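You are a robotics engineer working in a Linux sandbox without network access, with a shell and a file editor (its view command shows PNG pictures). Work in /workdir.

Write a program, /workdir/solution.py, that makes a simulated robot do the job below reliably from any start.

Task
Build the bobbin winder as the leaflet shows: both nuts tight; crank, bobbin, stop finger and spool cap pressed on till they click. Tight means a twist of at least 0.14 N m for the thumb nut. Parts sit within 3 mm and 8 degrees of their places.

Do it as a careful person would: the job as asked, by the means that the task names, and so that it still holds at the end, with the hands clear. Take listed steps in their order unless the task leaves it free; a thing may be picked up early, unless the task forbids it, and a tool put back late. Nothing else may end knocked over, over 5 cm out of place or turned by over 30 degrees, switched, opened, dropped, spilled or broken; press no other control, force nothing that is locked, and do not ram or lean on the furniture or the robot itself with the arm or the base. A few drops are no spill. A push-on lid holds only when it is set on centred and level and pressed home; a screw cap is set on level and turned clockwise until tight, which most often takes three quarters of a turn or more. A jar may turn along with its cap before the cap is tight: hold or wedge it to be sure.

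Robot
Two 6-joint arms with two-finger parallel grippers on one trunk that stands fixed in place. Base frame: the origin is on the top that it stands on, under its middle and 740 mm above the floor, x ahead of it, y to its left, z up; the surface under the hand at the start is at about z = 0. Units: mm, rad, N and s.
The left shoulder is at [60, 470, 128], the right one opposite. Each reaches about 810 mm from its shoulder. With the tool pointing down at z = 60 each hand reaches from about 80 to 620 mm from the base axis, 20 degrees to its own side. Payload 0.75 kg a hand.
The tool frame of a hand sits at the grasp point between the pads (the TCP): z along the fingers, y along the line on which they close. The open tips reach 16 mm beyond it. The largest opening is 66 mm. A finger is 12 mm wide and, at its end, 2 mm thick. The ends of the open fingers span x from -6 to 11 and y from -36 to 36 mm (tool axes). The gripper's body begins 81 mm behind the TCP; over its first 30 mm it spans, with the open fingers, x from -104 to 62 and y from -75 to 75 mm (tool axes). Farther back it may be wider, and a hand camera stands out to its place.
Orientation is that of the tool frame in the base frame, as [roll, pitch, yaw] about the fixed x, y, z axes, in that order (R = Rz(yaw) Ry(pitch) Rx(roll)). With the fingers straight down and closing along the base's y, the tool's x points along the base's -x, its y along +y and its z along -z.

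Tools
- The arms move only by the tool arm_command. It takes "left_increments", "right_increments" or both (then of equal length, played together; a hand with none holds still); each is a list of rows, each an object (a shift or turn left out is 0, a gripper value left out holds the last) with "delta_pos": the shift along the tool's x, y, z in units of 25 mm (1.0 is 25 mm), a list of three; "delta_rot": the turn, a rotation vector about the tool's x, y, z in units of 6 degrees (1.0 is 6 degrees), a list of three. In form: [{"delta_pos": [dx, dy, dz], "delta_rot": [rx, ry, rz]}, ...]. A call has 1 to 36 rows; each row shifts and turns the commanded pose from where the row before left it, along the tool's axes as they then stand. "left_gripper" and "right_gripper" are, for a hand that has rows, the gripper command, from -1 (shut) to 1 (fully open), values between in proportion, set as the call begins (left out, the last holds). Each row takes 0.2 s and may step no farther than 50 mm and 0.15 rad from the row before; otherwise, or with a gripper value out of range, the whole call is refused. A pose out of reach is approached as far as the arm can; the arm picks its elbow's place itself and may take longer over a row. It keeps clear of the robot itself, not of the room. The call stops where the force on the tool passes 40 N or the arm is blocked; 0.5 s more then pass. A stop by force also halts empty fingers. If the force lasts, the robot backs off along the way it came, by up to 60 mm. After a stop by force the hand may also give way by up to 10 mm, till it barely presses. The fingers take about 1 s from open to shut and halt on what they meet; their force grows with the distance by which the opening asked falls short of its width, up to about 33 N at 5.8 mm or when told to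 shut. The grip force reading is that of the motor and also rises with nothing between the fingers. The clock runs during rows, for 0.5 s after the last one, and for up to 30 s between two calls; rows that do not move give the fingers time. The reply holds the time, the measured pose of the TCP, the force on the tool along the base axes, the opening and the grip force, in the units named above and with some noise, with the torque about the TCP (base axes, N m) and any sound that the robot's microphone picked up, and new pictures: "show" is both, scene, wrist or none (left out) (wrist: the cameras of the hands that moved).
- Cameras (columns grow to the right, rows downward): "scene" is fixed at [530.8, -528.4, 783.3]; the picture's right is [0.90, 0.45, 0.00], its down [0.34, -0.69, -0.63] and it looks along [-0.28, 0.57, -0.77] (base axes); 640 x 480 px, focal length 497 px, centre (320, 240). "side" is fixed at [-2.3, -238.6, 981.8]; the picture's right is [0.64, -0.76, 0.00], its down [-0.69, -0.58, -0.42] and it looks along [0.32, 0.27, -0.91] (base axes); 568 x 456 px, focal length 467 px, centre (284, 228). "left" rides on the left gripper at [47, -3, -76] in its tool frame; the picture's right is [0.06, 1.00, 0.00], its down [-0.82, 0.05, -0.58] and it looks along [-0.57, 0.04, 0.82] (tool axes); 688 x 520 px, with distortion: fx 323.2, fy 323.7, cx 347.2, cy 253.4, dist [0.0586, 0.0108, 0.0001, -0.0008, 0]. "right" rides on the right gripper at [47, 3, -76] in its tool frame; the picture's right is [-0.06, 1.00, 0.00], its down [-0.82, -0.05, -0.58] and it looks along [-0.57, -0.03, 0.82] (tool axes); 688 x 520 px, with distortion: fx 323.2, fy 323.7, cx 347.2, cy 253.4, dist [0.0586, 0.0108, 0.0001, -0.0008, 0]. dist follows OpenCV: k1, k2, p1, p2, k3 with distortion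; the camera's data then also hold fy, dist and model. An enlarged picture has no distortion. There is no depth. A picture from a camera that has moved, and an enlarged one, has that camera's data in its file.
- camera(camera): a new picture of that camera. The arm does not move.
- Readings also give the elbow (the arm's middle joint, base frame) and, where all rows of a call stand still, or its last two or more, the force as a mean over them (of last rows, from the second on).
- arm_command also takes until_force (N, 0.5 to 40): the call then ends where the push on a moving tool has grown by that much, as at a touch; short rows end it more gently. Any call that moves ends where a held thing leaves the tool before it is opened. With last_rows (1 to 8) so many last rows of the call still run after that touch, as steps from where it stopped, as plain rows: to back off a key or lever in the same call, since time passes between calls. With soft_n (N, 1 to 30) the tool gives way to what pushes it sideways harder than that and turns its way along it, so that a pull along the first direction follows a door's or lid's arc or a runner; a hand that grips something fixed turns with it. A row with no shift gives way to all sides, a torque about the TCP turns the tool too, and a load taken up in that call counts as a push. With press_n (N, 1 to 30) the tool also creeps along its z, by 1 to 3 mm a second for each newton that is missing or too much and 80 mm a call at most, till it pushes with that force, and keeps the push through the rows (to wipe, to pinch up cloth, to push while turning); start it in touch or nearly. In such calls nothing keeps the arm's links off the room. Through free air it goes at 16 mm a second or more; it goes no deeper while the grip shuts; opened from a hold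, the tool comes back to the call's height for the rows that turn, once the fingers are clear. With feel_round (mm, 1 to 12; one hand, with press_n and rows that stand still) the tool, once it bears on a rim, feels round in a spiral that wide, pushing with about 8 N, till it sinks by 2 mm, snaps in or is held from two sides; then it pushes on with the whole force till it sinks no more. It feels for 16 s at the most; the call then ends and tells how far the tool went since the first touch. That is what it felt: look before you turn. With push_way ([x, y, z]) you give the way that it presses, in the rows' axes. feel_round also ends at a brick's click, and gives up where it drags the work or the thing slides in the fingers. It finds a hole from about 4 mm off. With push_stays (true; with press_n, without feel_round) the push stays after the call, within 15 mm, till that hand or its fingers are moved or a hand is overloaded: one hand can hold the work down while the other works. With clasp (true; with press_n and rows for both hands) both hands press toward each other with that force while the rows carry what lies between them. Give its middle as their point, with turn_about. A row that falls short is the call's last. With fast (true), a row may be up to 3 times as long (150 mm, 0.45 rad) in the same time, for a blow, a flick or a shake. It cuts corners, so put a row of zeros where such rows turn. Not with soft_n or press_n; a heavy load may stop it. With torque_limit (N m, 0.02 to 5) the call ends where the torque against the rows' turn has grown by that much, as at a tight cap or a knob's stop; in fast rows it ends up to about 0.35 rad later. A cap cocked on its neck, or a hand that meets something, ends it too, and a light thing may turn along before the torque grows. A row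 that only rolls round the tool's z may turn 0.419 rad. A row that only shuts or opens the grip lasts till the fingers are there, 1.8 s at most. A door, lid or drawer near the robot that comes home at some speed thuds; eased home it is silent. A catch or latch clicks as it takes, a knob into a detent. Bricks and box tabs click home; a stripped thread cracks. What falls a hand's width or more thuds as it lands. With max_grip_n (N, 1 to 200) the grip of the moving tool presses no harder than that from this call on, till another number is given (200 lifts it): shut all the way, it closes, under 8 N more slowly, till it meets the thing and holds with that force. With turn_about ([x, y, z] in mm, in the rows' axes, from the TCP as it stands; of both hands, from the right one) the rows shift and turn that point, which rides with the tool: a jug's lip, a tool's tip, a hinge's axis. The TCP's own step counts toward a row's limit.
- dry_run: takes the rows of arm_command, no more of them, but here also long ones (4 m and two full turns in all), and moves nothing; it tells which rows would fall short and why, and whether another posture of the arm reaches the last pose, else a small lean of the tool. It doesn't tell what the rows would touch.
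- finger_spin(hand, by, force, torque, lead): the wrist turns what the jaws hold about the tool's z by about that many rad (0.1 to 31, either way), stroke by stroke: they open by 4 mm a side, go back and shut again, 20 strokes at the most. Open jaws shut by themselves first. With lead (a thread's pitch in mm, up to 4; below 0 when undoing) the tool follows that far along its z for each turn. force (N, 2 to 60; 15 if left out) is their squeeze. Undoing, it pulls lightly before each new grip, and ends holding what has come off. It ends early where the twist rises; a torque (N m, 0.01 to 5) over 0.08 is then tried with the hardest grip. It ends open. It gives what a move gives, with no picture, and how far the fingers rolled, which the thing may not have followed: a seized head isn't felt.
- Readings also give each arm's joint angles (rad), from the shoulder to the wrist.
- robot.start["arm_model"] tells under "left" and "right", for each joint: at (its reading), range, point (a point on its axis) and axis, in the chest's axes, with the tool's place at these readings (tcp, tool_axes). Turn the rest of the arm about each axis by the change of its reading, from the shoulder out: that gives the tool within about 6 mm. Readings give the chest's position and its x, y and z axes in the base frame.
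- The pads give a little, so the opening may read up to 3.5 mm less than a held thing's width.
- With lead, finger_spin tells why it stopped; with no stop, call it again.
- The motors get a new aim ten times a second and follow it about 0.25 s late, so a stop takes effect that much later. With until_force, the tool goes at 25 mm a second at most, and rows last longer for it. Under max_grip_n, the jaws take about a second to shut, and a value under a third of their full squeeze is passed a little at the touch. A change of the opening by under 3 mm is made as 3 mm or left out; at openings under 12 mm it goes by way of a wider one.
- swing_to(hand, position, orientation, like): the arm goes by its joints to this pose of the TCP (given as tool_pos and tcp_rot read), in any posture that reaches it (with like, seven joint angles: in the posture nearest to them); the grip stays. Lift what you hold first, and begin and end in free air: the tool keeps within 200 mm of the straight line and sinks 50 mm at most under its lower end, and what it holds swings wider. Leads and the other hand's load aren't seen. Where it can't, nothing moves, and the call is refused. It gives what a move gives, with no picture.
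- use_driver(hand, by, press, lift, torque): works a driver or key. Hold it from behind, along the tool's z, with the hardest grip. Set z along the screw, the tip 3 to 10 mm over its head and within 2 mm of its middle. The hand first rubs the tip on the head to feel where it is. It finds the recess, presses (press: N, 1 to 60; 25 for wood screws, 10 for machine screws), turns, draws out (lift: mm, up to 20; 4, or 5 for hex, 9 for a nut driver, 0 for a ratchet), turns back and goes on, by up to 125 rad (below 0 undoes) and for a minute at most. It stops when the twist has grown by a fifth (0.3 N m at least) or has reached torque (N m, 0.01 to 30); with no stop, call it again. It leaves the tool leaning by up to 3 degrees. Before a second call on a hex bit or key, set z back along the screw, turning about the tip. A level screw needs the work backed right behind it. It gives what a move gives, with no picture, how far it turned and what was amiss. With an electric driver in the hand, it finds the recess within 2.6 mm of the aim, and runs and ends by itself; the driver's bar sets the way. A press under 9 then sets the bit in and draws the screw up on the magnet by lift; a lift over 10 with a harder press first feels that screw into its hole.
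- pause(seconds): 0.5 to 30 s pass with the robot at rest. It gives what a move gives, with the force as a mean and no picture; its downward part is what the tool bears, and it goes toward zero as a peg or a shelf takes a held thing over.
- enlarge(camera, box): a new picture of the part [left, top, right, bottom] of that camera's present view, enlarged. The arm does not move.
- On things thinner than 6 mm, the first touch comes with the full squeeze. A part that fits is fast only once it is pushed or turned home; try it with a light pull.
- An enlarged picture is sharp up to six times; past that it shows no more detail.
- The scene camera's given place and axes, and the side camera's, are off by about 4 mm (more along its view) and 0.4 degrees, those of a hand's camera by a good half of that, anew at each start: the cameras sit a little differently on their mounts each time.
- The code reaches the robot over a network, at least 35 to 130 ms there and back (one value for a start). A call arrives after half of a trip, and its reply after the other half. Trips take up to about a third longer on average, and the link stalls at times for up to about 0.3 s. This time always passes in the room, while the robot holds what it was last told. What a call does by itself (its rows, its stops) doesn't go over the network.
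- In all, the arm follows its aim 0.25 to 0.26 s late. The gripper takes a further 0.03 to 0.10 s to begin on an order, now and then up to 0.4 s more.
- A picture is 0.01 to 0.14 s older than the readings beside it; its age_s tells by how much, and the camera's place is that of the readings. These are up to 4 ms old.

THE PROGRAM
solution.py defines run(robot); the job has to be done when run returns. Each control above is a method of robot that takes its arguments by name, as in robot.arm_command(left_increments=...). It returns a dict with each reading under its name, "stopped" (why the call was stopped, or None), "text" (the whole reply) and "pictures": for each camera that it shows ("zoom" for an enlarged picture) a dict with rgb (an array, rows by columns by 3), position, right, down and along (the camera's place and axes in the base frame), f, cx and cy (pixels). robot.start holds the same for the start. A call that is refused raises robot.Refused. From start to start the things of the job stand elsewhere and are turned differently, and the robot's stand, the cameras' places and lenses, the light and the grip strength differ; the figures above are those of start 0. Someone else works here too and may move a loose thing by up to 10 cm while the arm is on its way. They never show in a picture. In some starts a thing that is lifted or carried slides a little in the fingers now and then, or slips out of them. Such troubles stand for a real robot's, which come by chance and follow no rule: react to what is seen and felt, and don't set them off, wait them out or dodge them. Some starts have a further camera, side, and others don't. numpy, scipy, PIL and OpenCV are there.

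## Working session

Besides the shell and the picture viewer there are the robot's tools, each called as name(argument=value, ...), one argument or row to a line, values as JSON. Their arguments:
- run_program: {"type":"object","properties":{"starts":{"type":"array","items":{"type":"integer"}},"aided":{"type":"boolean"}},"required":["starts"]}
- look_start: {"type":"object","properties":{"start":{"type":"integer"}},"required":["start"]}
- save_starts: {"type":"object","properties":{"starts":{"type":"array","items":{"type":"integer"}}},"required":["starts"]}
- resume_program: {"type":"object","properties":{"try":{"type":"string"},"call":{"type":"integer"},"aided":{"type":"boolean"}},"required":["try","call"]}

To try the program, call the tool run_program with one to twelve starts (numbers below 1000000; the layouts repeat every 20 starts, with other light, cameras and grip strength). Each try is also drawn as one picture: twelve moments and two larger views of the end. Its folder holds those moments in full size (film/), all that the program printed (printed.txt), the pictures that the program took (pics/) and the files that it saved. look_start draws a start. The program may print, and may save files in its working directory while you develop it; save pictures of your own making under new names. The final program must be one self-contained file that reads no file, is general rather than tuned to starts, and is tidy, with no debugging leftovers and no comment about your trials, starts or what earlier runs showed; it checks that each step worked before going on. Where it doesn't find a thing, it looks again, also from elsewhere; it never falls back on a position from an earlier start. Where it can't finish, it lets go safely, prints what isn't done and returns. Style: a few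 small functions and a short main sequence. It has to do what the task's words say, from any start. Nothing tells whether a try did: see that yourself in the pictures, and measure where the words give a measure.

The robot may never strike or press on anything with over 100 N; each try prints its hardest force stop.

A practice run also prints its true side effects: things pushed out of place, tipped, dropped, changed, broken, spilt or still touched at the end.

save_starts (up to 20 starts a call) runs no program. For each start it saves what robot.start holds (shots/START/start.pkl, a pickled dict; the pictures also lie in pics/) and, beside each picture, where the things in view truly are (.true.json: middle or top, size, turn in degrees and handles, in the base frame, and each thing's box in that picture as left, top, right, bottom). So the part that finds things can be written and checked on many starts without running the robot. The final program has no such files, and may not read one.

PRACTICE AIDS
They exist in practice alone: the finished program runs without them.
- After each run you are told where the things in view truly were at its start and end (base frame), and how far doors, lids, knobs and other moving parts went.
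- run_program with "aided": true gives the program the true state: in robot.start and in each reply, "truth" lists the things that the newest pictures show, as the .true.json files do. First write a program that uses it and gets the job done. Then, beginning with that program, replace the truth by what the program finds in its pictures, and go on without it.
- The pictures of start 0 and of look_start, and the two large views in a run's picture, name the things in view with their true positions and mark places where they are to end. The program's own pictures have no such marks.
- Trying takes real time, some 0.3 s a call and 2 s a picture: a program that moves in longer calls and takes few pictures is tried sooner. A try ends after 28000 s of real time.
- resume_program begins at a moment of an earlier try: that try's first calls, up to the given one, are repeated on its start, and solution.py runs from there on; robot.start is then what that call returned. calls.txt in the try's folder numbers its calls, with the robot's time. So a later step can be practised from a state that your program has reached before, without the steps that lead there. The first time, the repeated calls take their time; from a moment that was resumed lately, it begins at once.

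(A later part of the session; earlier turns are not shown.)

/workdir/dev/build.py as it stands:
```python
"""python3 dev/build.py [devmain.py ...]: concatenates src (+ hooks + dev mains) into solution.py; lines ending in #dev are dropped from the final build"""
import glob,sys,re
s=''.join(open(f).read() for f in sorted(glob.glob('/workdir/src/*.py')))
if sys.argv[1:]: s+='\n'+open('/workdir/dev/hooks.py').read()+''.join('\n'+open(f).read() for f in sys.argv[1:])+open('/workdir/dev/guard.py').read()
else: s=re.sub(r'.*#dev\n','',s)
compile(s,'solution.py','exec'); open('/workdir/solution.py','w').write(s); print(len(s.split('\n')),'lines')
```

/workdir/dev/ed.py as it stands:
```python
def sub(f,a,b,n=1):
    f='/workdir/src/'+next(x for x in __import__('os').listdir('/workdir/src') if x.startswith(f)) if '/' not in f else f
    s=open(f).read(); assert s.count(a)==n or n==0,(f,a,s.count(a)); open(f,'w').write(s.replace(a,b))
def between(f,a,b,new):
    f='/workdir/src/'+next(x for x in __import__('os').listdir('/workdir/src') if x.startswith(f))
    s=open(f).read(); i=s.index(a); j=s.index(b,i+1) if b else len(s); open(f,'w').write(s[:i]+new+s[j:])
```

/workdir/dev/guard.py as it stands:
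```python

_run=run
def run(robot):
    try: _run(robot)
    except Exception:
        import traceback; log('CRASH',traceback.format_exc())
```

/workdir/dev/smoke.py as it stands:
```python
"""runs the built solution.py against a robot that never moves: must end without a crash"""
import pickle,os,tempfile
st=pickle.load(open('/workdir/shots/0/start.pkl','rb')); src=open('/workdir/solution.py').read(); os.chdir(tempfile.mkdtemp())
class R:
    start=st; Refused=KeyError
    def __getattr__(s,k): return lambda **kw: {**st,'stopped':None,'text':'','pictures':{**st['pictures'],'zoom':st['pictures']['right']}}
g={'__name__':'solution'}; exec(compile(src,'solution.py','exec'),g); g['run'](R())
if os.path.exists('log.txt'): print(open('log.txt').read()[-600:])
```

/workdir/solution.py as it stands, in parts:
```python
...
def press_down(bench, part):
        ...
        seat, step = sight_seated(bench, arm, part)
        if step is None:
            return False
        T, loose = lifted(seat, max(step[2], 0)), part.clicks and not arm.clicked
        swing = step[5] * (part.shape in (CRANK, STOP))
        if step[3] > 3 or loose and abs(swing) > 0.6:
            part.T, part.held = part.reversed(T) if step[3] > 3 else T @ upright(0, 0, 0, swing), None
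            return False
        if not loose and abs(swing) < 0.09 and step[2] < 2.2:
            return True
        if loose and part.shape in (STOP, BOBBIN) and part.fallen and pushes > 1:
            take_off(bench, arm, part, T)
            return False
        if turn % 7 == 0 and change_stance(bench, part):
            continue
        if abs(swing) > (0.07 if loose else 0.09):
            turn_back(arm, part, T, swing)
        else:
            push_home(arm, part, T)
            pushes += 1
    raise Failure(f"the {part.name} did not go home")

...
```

```bash
cd /workdir && export OMP_NUM_THREADS=1 && python3 - <<'E'
exec(open('dev/ed.py').read())
sub('80','if not loose and abs(swing) < 0.09 and step[2] < 2.2:','if not loose and abs(swing) < 0.135 and step[2] < 2.2:')
sub('80','if abs(swing) > (0.07 if loose else 0.09):','if abs(swing) > (0.07 if loose else 0.135):')
E
: > dev/resume.txt
cp -r src /tmp/src_ctx13a
python3 dev/build.py && python3 -W ignore dev/smoke.py; wc -l solution.py; grep -n "#dev\|log(\|save(\|open(\|pickle\|checkpoint" solution.py; sed -n 1,520p solution.py
```

```text
2006 lines
Stopped: the base was not found
Not fitted: drive wheel, idler hub, rubber tyre, spindle, bridge plate, thumb nut, thumb nut, bobbin, crank, stop finger, thread guide, spool pin, felt pad, thread spool, spool cap
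2005 solution.py
1304:    shade = cv2.GaussianBlur(np.log(view.rgb + 25), (0, 0), 1.2)
1319:    r, g, b = np.moveaxis(np.log(tints(view) + 0.03), -1, 0)
1622:    blue = (np.log(blue / green) * view.sees(points)).mean(1)
"""Builds the bobbin winder in the order of its leaflet."""
from collections import namedtuple
from itertools import islice, product

import cv2
import numpy as np
from numpy.linalg import norm
from scipy.ndimage import gaussian_filter1d
from scipy.optimize import least_squares
from scipy.spatial.transform import Rotation

# ------------------------------------------------------------------ poses (4 x 4, mm)

UP = np.array([0.0, 0.0, 1.0])


def pose(at=(0, 0, 0), turn=(0, 0, 0)):
    """Pose from a position and a rotation vector or matrix."""
    T = np.eye(4)
    turn = np.asarray(turn, float)
    T[:3, :3] = turn if turn.ndim == 2 else cv2.Rodrigues(turn)[0]
    T[:3, 3] = at
    return T


def upright(x, y, z=0.0, yaw=0.0):
    return pose((x, y, z), (0, 0, yaw))


def lifted(T, height):
    return pose((0, 0, height)) @ T


def inv(T):
    return pose(-T[:3, :3].T @ T[:3, 3], T[:3, :3].T)


def apply(T, points):
    return np.asarray(points, float) @ T[:3, :3].T + T[:3, 3]


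def rotvec(R):
    return Rotation.from_matrix(R[:3, :3]).as_rotvec()


def nudged(T, step, pivot=None):
    """T shifted by step[:3] and turned by step[3:] about a pivot, in the outer frame."""
    pivot = T[:3, 3] if pivot is None else np.asarray(pivot, float)
    return pose(pivot + step[:3], step[3:]) @ pose(-pivot) @ T


def gap(A, B):
    """The step that nudges pose B onto pose A."""
    return np.r_[A[:3, 3] - B[:3, 3], rotvec(A[:3, :3] @ B[:3, :3].T)]


def yaw_of(T):
    return np.arctan2(T[1, 0], T[0, 0])


def tilt_of(T):
    return np.arccos(np.clip(T[2, 2], -1, 1))


def askew(T):
    """Whether a pose is neither upright nor upside down."""
    return abs(T[2, 2]) < 0.985


def wrap(angle):
    return (angle + np.pi) % (2 * np.pi) - np.pi


def unit(v):
    return v / np.maximum(norm(v, axis=-1, keepdims=True), 1e-9)
# ------------------------------------------------------------------ shapes

# A solid is a profile of (radius, height) swept round an upright axis, or round a rectangle
# of half sides hx, hy, in a frame of its own if it has one. A shape is a list of solids.
Solid = namedtuple("Solid", "profile x y hx hy frame", defaults=(0, 0, 0, 0, None))
CORNERS = [(1, 1), (-1, 1), (-1, -1), (1, -1)]


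def block(x, y, hx, hy, foot, top):
    return Solid([(0, foot), (0, top)], x, y, hx, hy)


def ring(solid, radius, spacing):
    """Points round a solid at a radius of its profile, and their outward normals."""
    points, normals = [], []
    for k, corner in enumerate(CORNERS):
        a, b = (np.multiply(c, (solid.hx, solid.hy)) for c in (corner, CORNERS[(k + 1) % 4]))
        bend, run = int(np.ceil(radius * np.pi / 2 / spacing)), int(norm(b - a) / spacing)
        angles = np.r_[k + (np.arange(bend) + 0.5) / max(bend, 1), np.full(run, k + 1)] * np.pi / 2
        along = np.r_[np.zeros(bend), (np.arange(run) + 0.5) / max(run, 1)]
        normals.append(np.c_[np.cos(angles), np.sin(angles)])
        points.append(a + np.outer(along, b - a) + radius * normals[-1])
    return np.vstack(points) + (solid.x, solid.y), np.vstack(normals)


def inward(solid, points):
    return points if solid.frame is None else apply(inv(solid.frame), points)


def rims(solid, eye, spacing, outline_only):
    """The level edges of a solid that face the eye, as rows of point and tangent."""
    profile = np.array(solid.profile, float)
    faces = unit(np.diff(profile, axis=0)[:, ::-1] * (1, -1))
    faces = np.vstack([(0, -1), faces, (0, 1) if faces[-1, 0] else (-1, 0)])
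    for (radius, z), below, above in zip(profile, faces, faces[1:]):
        xy, out = ring(solid, radius, spacing)
        points = np.c_[xy, np.full(len(xy), z)]
        sight = np.c_[((eye[:2] - xy) * out).sum(1), eye[2] - points[:, 2]]
        a, b = sight @ below > 0, sight @ above > 0
        convex = below[0] * above[1] > below[1] * above[0]
        seen = a ^ b if outline_only or below @ above > 0.77 else a | b if convex else a & b
        yield np.c_[points, -out[:, 1], out[:, 0], np.zeros(len(xy))][seen]


def flanks(solid, eye, spacing):
    """The rising edges of a solid as the eye sees them, as rows of point and tangent."""
    centre = np.array([solid.x, solid.y], float)
    to_eye = eye[:2] - centre
    for (r0, z0), (r1, z1) in zip(solid.profile, solid.profile[1:]):
        if z1 - z0 < 2:
            continue
        lines = []
        if solid.hx == 0:
            grazing = (r0 + (eye[2] - z0) * (r1 - r0) / (z1 - z0)) / max(norm(to_eye), 1e-6)
            if abs(grazing) < 1:
                angles = np.arctan2(to_eye[1], to_eye[0]) + np.arccos(grazing) * np.array([1, -1])
                lines = [(r0 * out, r1 * out) for out in np.c_[np.cos(angles), np.sin(angles)]]
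        elif r0 == 0:
            half = np.array([solid.hx, solid.hy])
            lines = [(half * c, half * c) for c in CORNERS if (to_eye * c > half).any()]
        for foot, top in lines:
            yield segment(np.r_[centre + foot, z0], np.r_[centre + top, z1], spacing)


def segment(a, b, spacing):
    count = max(int(norm(b - a) / spacing), 1)
    points = a + np.outer((np.arange(count) + 0.5) / count, b - a)
    return np.c_[points, np.tile(unit(b - a), (count, 1))]


def covered(shape, eye, points):
    """Which points the shape hides from the eye, all in the shape's frame."""
    hidden = np.zeros(len(points), bool)
    for solid in shape:
        start = inward(solid, points)
        start, sight = start - (solid.x, solid.y, 0), unit(inward(solid, eye) - start) + 1e-9
        for (r0, z0), (r1, z1) in zip(solid.profile, solid.profile[1:]):
            if z1 - z0 < 1:
                continue
            r = min(r0, r1) - 0.15
            spans = [(np.array([[z0 + 0.1], [z1 - 0.1]]) - start[:, 2]) / sight[:, 2]]
            if solid.hx:
                spans += [(np.array([[-h - r], [h + r]]) - start[:, i]) / sight[:, i]
                          for i, h in enumerate((solid.hx, solid.hy))]
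            else:
                a, b = (sight[:, :2] ** 2).sum(1), (start[:, :2] * sight[:, :2]).sum(1)
                root = np.sqrt(np.maximum(b * b - a * ((start[:, :2] ** 2).sum(1) - r * r), 0))
                spans.append(np.array([-b - root, -b + root]) / a)
            spans = np.sort(spans, axis=1)
            hidden |= spans[:, 1].min(0) > np.maximum(spans[:, 0].max(0), 0.2)
    return hidden


def contour(shape, eye, spacing):
    """The visible edges of a shape. A broad slab gives its outline alone and hides nothing."""
    slabs = [solid.hx > 30 and solid.hy > 30 for solid in shape]
    rows = []
    for solid, slab in zip(shape, slabs):
        own = inward(solid, eye)
        edges = [*rims(solid, own, spacing * (1 + slab), slab), *flanks(solid, own, spacing)]
        rows += edges if solid.frame is None else [moved(solid.frame, edge) for edge in edges]
    rows = np.vstack(rows)
    return rows[~covered([solid for solid, slab in zip(shape, slabs) if not slab], eye, rows[:, :3])]


def moved(T, rows):
    return np.c_[apply(T, rows[:, :3]), rows[:, 3:] @ T[:3, :3].T]


def shifted(shape, x, z):
    step = pose((x, 0, z))
    return [solid._replace(frame=step if solid.frame is None else step @ solid.frame) for solid in shape]


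def around(points, margin):
    return np.vstack([points + (margin * x, margin * y, 0) for x, y in CORNERS])


def cloud(shape, spacing=8):
    """Points on the rims of a shape."""
    found = []
    for solid in shape:
        for radius, z in solid.profile:
            points = np.insert(ring(solid, max(radius, 0.1), spacing)[0], 2, z, axis=1)
            found.append(points if solid.frame is None else apply(solid.frame, points))
    return np.vstack(found)
# ------------------------------------------------------------------ pictures


class View:
    """A picture with its camera. Its pose T may be replaced by a better estimate."""

    def __init__(self, picture):
        rgb = picture["rgb"].astype(np.float32)
        self.rgb = rgb * np.float32(150 / max(np.percentile(rgb[::4, ::4], 90), 1))
        axes = np.stack([picture[k] for k in ("right", "down", "along")], 1)
        self.T = pose(picture["position"], Rotation.from_matrix(axes).as_matrix())
        self.f = np.array([picture["f"], picture.get("fy", picture["f"])])
        self.centre = np.array([picture["cx"], picture["cy"]]) - 0.5
        self.dist = np.array(picture.get("dist", np.zeros(5)), float)
        self.size = np.array(rgb.shape[1::-1])
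        self.blind, self.grains = np.zeros(rgb.shape[:2], bool), {}

    @property
    def eye(self):
        return self.T[:3, 3]

    def pixels(self, points):
        local = apply(inv(self.T), points)
        u = np.clip(local[..., :2] / np.maximum(local[..., 2:], 1e-3), -3, 3)
        r2 = (u * u).sum(-1, keepdims=True)
        k1, k2, p1, p2 = self.dist[:4]
        skew = r2 * (p2, p1) + 2 * u * (u @ (p2, p1))[..., None]
        return self.centre + self.f * (u * (1 + k1 * r2 + k2 * r2 * r2) + skew)

    def rays(self, pixels):
        u = (np.asarray(pixels, float).reshape(-1, 1, 2) - self.centre) / self.f
        u = cv2.undistortPoints(u, np.eye(3), self.dist).reshape(-1, 2)
        return np.c_[u, np.ones(len(u))] @ self.T[:3, :3].T

    def on_level(self, pixels, z):
        rays = self.rays(pixels)
        return self.eye + rays * (z - self.eye[2]) / np.minimum(rays[:, 2:], -1e-3)

    def sees(self, points, margin=3):
        pixels = self.pixels(points)
        inside = ((pixels > margin) & (pixels < self.size - 1 - margin)).all(-1)
        col, row = np.moveaxis(np.clip(pixels, 0, self.size - 1).round().astype(int), -1, 0)
        return inside & ~self.blind[row, col]

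    def sample(self, image, pixels):
        pixels = np.asarray(pixels, np.float32)
        return cv2.remap(image, pixels[..., 0], pixels[..., 1], cv2.INTER_LINEAR,
                         borderMode=cv2.BORDER_REPLICATE)

    def edges(self, shape, T, spacing, others=()):
        """The edges of a shape at pose T that this picture shows, past the other shapes."""
        rows = moved(T, contour(shape, apply(inv(T), self.eye), spacing))
        rows = rows[self.sees(rows[:, :3])]
        for other, at in others:
            rows = rows[~covered(other, apply(inv(at), self.eye), apply(inv(at), rows[:, :3]))]
        return rows

    def across(self, rows):
        """The pixels of edge points, and the edge's normal at each."""
        pixels = self.pixels(rows[:, :3])
        along = unit(self.pixels(rows[:, :3] + 0.1 * rows[:, 3:]) - pixels)
        return pixels, along[:, ::-1] * (1, -1)

    def steps(self, pixels, normals, reach, blur):
        """Colour steps along each normal: their distances in pixels and their weights."""
        offsets = np.arange(-reach - 3 * blur, reach + 3 * blur, 0.5 * blur)
        lines = pixels[:, None] + offsets[:, None] * normals[:, None]
        aside = blur * normals[:, None, ::-1] * (1, -1)
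        colours = sum(self.sample(self.rgb, lines + k * aside) for k in (-1, 0, 1)) / 3
        slope = 2 * norm(gaussian_filter1d(colours, 1.6, axis=1, order=1), axis=2)
        a, b, c = slope[:, :-2], slope[:, 1:-1], slope[:, 2:]
        peak = (b > a) & (b >= c) & (b > 2)
        exact = offsets[1:-1] + peak * 0.25 * blur * (a - c) / np.minimum(a - 2 * b + c, -1e-6)
        return exact, peak * b * b / (b * b + 36) * np.sqrt(b / (slope.max(1)[:, None] + 1e-6))

    def grain(self, shrink):
        """The way that edges run in the shrunk picture, as cosine and sine of the doubled angle."""
        if shrink not in self.grains:
            rgb = cv2.resize(self.rgb, None, fx=1 / shrink, fy=1 / shrink, interpolation=cv2.INTER_AREA)
            rgb = cv2.GaussianBlur(rgb, (0, 0), 0.7)
            gx, gy = cv2.Sobel(rgb, -1, 1, 0) / 8, cv2.Sobel(rgb, -1, 0, 1) / 8
            xx, xy, yy = (gx * gx).sum(2), (gx * gy).sum(2), (gy * gy).sum(2)
            self.grains[shrink] = np.dstack([xx - yy, 2 * xy]) / (xx + yy + 16)[..., None]
        return self.grains[shrink]

    def search(self, rows, shifts, step):
        """How well the edges match for each of the shifts, which lie a step apart."""
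        pixels, normals = self.across(rows)
        slope = np.stack([self.pixels(rows[:, :3] + e) - pixels for e in np.eye(3)])
        shrink = max(int(step * norm(slope[:2], axis=2).mean() / 1.5), 1)
        found = self.sample(self.grain(shrink), (pixels + np.tensordot(shifts, slope, 1) + 0.5) / shrink - 0.5)
        ways = np.c_[normals[:, 0] ** 2 - normals[:, 1] ** 2, 2 * normals[:, 0] * normals[:, 1]]
        return (found * ways).sum(2).mean(1)


Fit = namedtuple("Fit", "T share count spread")
EVIDENCE = 60  # the most independent edge points that one picture counts for


def leeway(shift, turn=0.0):
    """The steps that a fit may take, in mm and degrees along and about the axes."""
    return np.diag(np.r_[np.broadcast_to(shift, 3), np.radians(np.broadcast_to(turn, 3))])


def fit_edges(views, edges, T, free, scales=(2, 1, 0.5, 0.25), pivot=None):
    """Moves pose T till edges(view, T) lie on colour steps. The columns of free are the likely
    steps about the pivot, and scales the search widths in mm. Gives the pose, the share and
    count of edge points that found a step, and the covariance of the step."""
    pivot = T[:3, 3] if pivot is None else pivot
    start, total, found = T, np.zeros(free.shape[1]), np.zeros(0)
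    weight = np.eye(len(total))
    for scale in scales:
        terms = []
        for view in views:
            rows = edges(view, T)
            if len(rows) < 4:
                continue
            pixels, normals = view.across(rows)
            pull = np.stack([((view.pixels(rows[:, :3] + 0.01 * e) - pixels) * normals).sum(1)
                             for e in np.eye(3)], 1) / 0.01
            slope = np.c_[pull, np.cross(rows[:, :3] - pivot, pull)] @ free
            width = max(scale * np.median(norm(pull, axis=1)), 0.7)
            offsets, strength = view.steps(pixels, normals, 3 * width, max(1, width / 4))
            terms.append((slope / width, offsets / width, strength, min(1, EVIDENCE / len(rows))))
        if not terms:
            break
        step = np.zeros(len(total))
        for _ in range(8):
            weight, drive, found = np.eye(len(total)), -total, []
            for slope, offsets, strength, worth in terms:
                match = strength * np.exp(-0.5 * (offsets - (slope @ step)[:, None]) ** 2)
                match /= match.sum(1, keepdims=True) + 0.1
                found.append(match.sum(1))
                weight = weight + worth * slope.T @ (slope * found[-1][:, None])
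                drive = drive + worth * slope.T @ (match * offsets).sum(1)
            step = np.linalg.solve(weight, drive)
        total, found = total + step, np.concatenate(found)
        T = nudged(start, free @ total, pivot)
    share = found.mean() if len(found) else 0.0
    return Fit(T, share, found.sum(), free @ np.linalg.solve(weight, free.T))


def best_match(views, edges, guesses, reach, step=0.8, axes=np.eye(3)[:2]):
    """The guess and its shift along two axes with which the edges match best, and that match."""
    span = np.arange(-reach, reach + step / 2, step)
    shifts = np.stack(np.meshgrid(span, span), -1).reshape(-1, 2) @ axes
    best = guesses[0], 0.0
    for T in guesses:
        seen = [(view, edges(view, T)) for view in views]
        scores = sum(len(rows) * view.search(rows[::len(rows) // 250 + 1], shifts, step)
                     for view, rows in seen if len(rows)) / (sum(len(rows) for _, rows in seen) + 8)
        if np.max(scores) > best[1]:
            best = pose(shifts[scores.argmax()]) @ T, scores.max()
    return best

# ------------------------------------------------------------------ the kit, in the base's frame

PLAIN, RED, YELLOW, BLUE, DARK = 1, 2, 4, 8, 16
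ROW, DECK = -14.0, 16.0  # of the row of shafts, and the height of the base's top
STUDS, WIND = (-90.0, 52.0), 2.7
TIGHT = 0.18, 0.22  # N m: a nut has to take the first twist twice, or the second once
WHEEL_Y, IDLER_Y, SPINDLE_Y = -45.0, -1.5, 23.9
POST, SOCKET, BOSS = (22.0, 23.9), (32.0, 62.1), (18.0, 95.1)


def peg(y, collar, collar_top, radius, top):
    return Solid([(collar, 16), (collar, collar_top), (radius, collar_top), (radius, top - 1.5),
                  (radius - 1, top)], ROW, y)


BASE = [Solid([(12.3, 0), (14.3, 2), (14.3, 13.9), (12.2, 16)], 0, 0, 37.6, 110.6),
        *(peg(y, 7, 34.4, 3, 53) for y in STUDS),
        peg(WHEEL_Y, 5.7, 18, 3, 34), peg(IDLER_Y, 5.7, 18, 3, 43), peg(SPINDLE_Y, 4.7, 18, 2, 32),
        Solid([(5, 16), (5, 50), (2.5, 50), (2.5, 57), (1.5, 58)], *POST),
        block(*SOCKET, 7.3, 7.3, 16, 30), block(*SOCKET, 3.45, 3.45, 29.99, 30),
        Solid([(11, 16), (11, 30), (3.25, 30)], *BOSS)]


class Part:
    """A part of the kit. Its frame is at the foot of its hole. It ends at seat, and first meets
    its mate at the height entry. The fingers pinch it at that height, where it is that wide,
    with one of the yaws (any, if it is round). T is where it lies, if that is known, and misses
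    are the places where it was gone for in vain. arm is the arm that works on it, and held its
    pose in that hand since it was taken up."""

    def __init__(self, name, shape, paints, seat, entry, pinch, width, yaws=(), force=200, clicks=False):
        self.name, self.shape, self.paints = name, shape, paints
        self.seat, self.entry, self.pinch, self.width = upright(*seat), entry, pinch, width
        self.yaws, self.force, self.clicks = yaws, force, clicks
        self.points, self.lead = cloud(shape, 4), entry - seat[2]
        self.top = seat[2] + self.points[:, 2].max()
        self.stands_alone = name not in ("thread guide", "spool pin")
        self.T = self.last = self.rest = self.arm = self.hold = self.held = self.plan = None
        self.touched = self.fallen = self.free = self.fitted = False
        self.moves = self.setbacks = 0
        self.misses = []

    def place(self, T):
        self.T = T

    def lose(self, near):
        """It is not where it was. Its rest may have been moved with it, unless that was tried."""
        if self.rest and self.last is not None and norm(near - self.last) < 15:
            self.rest = None
        if self.rest:
            self.rest.place(None)
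        self.T, self.last = None, near

    @property
    def face(self):
        """The opening and the height with which the fingertips bear on its top."""
        (_, before), (radius, z) = self.shape[0].profile[-2:]
        return (0, self.top - self.seat[2, 3]) if z > before else (2 * radius + 3, before)

    def lowest(self, T):
        return apply(T, self.points)[:, 2].min()

    def grounded(self, T):
        """T, shifted so that the part rests on the table at the origin."""
        return pose((*-T[:2, 3], -self.lowest(T))) @ T

    def reversed(self, T):
        """The pose in which it takes the same room as at T, but upside down."""
        return T @ pose((0, 0, self.points[:, 2].max()), (np.pi, 0, 0))

    @property
    def lying(self):
        return int(tilt_of(self.T) > 0.8)


class Rest:
    """A stand for parts, each at a distance x from its middle and a height z."""

    paints, touched, misses = PLAIN | RED | YELLOW | DARK, False, ()

    def __init__(self, name, shape, *loads):
        self.name, self.shape, self.loads, self.T = name, shape, loads, None
        for part, _, _ in loads:
            part.rest = self

    def laden(self):
        return self.shape + [solid for part, x, z in self.loads if part.rest
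                             for solid in shifted(part.shape, x, z)]

    def place(self, T):
        self.T = T
        for part, x, z in self.loads:
            if part.rest:
                part.T = T if T is None else T @ pose((x, 0, z))


def middle_of(shape, T):
    return apply(T, cloud(shape)).mean(0)


def missed(thing, place):
    return sum(norm(place - miss) < 20 for miss in thing.misses)


def turned(*profile):
    return [Solid(profile)]


def holes(z, *places):
    return [Solid([(radius, z - 0.01), (radius, z)], x) for x, radius in places]


ALONG, ACROSS = (0, np.pi), (np.pi / 2, -np.pi / 2)
WHEEL = turned((27, 0), (27, 11.4), (26.5, 11.9), (7, 11.9), (7, 39), (6, 40), (4, 40), (4, 47), (3, 48))
WHEEL += holes(11.95, (0, 21), (0, 23))
HUB = turned((14.6, 0.1), (14.6, 1.6), (14.1, 2.1), (11, 2.1), (11, 12.5), (10, 14), (3.28, 14))
HUB += holes(0.1, (0, 4.2))
TYRE = turned((15.9, 0.2), (15.9, 8.4), (15.3, 9), (12, 9), (11, 8))
SPINDLE = turned((9.05, 0.1), (9.05, 13.8), (4, 13.8), (4, 31.5), (3.5, 32), (2.87, 32), (2.87, 43.8), (1.7, 45))
PLATE = [block(0, 0, 85, 13.9, 0, 8), *holes(8, (71, 3.8), (26, 7.8), (-17.5, 3.8), (-42.9, 4.8), (-71, 3.8))]
NUT = turned((6.8, 0.7), (6.8, 4.8), (10.95, 4.8), (10.95, 12.4), (10.35, 13), (3.3, 13)) + holes(0.7, (0, 3.7))
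BOBBIN = turned((10.35, 0.2), (10.35, 1.8), (9.25, 2.6), (9.25, 9.2), (10.35, 10), (10.35, 11.5), (9.85, 12),
                (4.1, 12), (2.85, 10.8))
CRANK = [*turned((8.97, 0.5), (8.97, 11.5), (4.26, 11.5)), block(24, 0, 16, 4.6, 0.8, 6.6),
         Solid([(4, 6.6), (7.1, 12.5), (7.1, 25.5), (4.4, 29)], 33.1)]
STOP = [*turned((7, 0.3), (7, 10.5), (6.5, 11), (2.73, 11)), block(15, 0, 8.7, 2.86, 0.4, 8.6)]
EYE = [(5.3 + 1.1 * np.sin(angle), -1.1 * np.cos(angle)) for angle in np.arange(12) * np.pi / 6]
GUIDE = [block(0, 0, 3.04, 3.04, 0, 35.5), Solid(EYE, frame=pose((0, 0, 41), (0, -np.pi / 2, 0)))]
PIN = turned((2, 0), (3, 1), (3, 80.5), (2, 82))
FELT = turned((17, 0), (17, 4), (3.6, 4))
SPOOL = turned((15, 0), (15, 2), (14, 2), (14, 50), (15, 50), (15, 52), (4.3, 52), (3.4, 51))
CAP = turned((16, 0.4), (16, 2.5), (9.6, 2.5), (9.6, 11.5), (9.1, 12), (3.25, 12)) + holes(0.4, (0, 3.7))
PIN_REST = [block(0, 0, 75.3, 22, 0, 8), block(0, 0, 7.7, 7.7, 8, 22), Solid([(9, 8), (9, 22)], 52.3),
            Solid([(7, 8), (7, 18), (2.55, 18), (2.55, 26.5)], -52.3)]
PLATE_REST = [block(-55, 0, 6, 25, 0, 12), block(55, 0, 6, 25, 0, 12), block(0, 0, 49, 6, 0, 4)]


def kit():
    """The parts in the order of the leaflet."""
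    right = -np.pi / 2
    return [Part("drive wheel", WHEEL, RED | PLAIN | YELLOW, (ROW, WHEEL_Y, 18), 34, 27, 14),
            Part("idler hub", HUB, YELLOW, (ROW, IDLER_Y, 18), 43, 12, 22),
            Part("rubber tyre", TYRE, DARK | PLAIN, (ROW, IDLER_Y, 20.6), 32, 7.5, 32, force=4),
            Part("spindle", SPINDLE, PLAIN, (ROW, SPINDLE_Y, 18), 32, 8, 18),
            Part("bridge plate", PLATE, PLAIN, (ROW, -19, 34.4, right), 58, 4, 28, ALONG),
            *(Part("thumb nut", NUT, YELLOW, (ROW, y, 42.4), 53, 10, 22) for y in STUDS),
            Part("bobbin", BOBBIN, PLAIN | DARK, (ROW, SPINDLE_Y, 50), 63, 5.5, 21, clicks=True),
            Part("crank", CRANK, DARK | PLAIN | RED | YELLOW, (ROW, WHEEL_Y, 58, right), 66, 7, 18, ALONG, clicks=True),
            Part("stop finger", STOP, BLUE, (*POST, 50, np.pi), 58, 7, 14, ALONG, clicks=True),
            Part("thread guide", GUIDE, YELLOW | PLAIN, (*SOCKET, 16, right), 30, 27, 6, ACROSS),
            Part("spool pin", PIN, PLAIN, (*BOSS, 16), 30, 55, 6),
            Part("felt pad", FELT, RED, (*BOSS, 30), 98, 2, 34, force=4),
            Part("thread spool", SPOOL, BLUE | PLAIN | DARK, (*BOSS, 34), 98, 41, 30),
            Part("spool cap", CAP, YELLOW, (*BOSS, 87), 98, 10, 19.2, clicks=True)]

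# ------------------------------------------------------------------ the arms

JOINTS = [0, 1, 3, 4, 5, 6]
STIFFNESS = np.array([43, 265, 227, 10, 37, 10])  # of the joints, in proportion
DOWN = np.diag([-1.0, 1.0, -1.0])
TIP = np.array([2.7, 0.0, 16.2])
# A finger's corners with the hand shut: near and far at the tip, far and near at the root, and
# outside at the tip.
FINGER = np.array([(7.4, 0, 16.3), (-2, -0.1, 16.1), (-18.3, 4.6, -29), (15.6, 19.1, -21.9),
```

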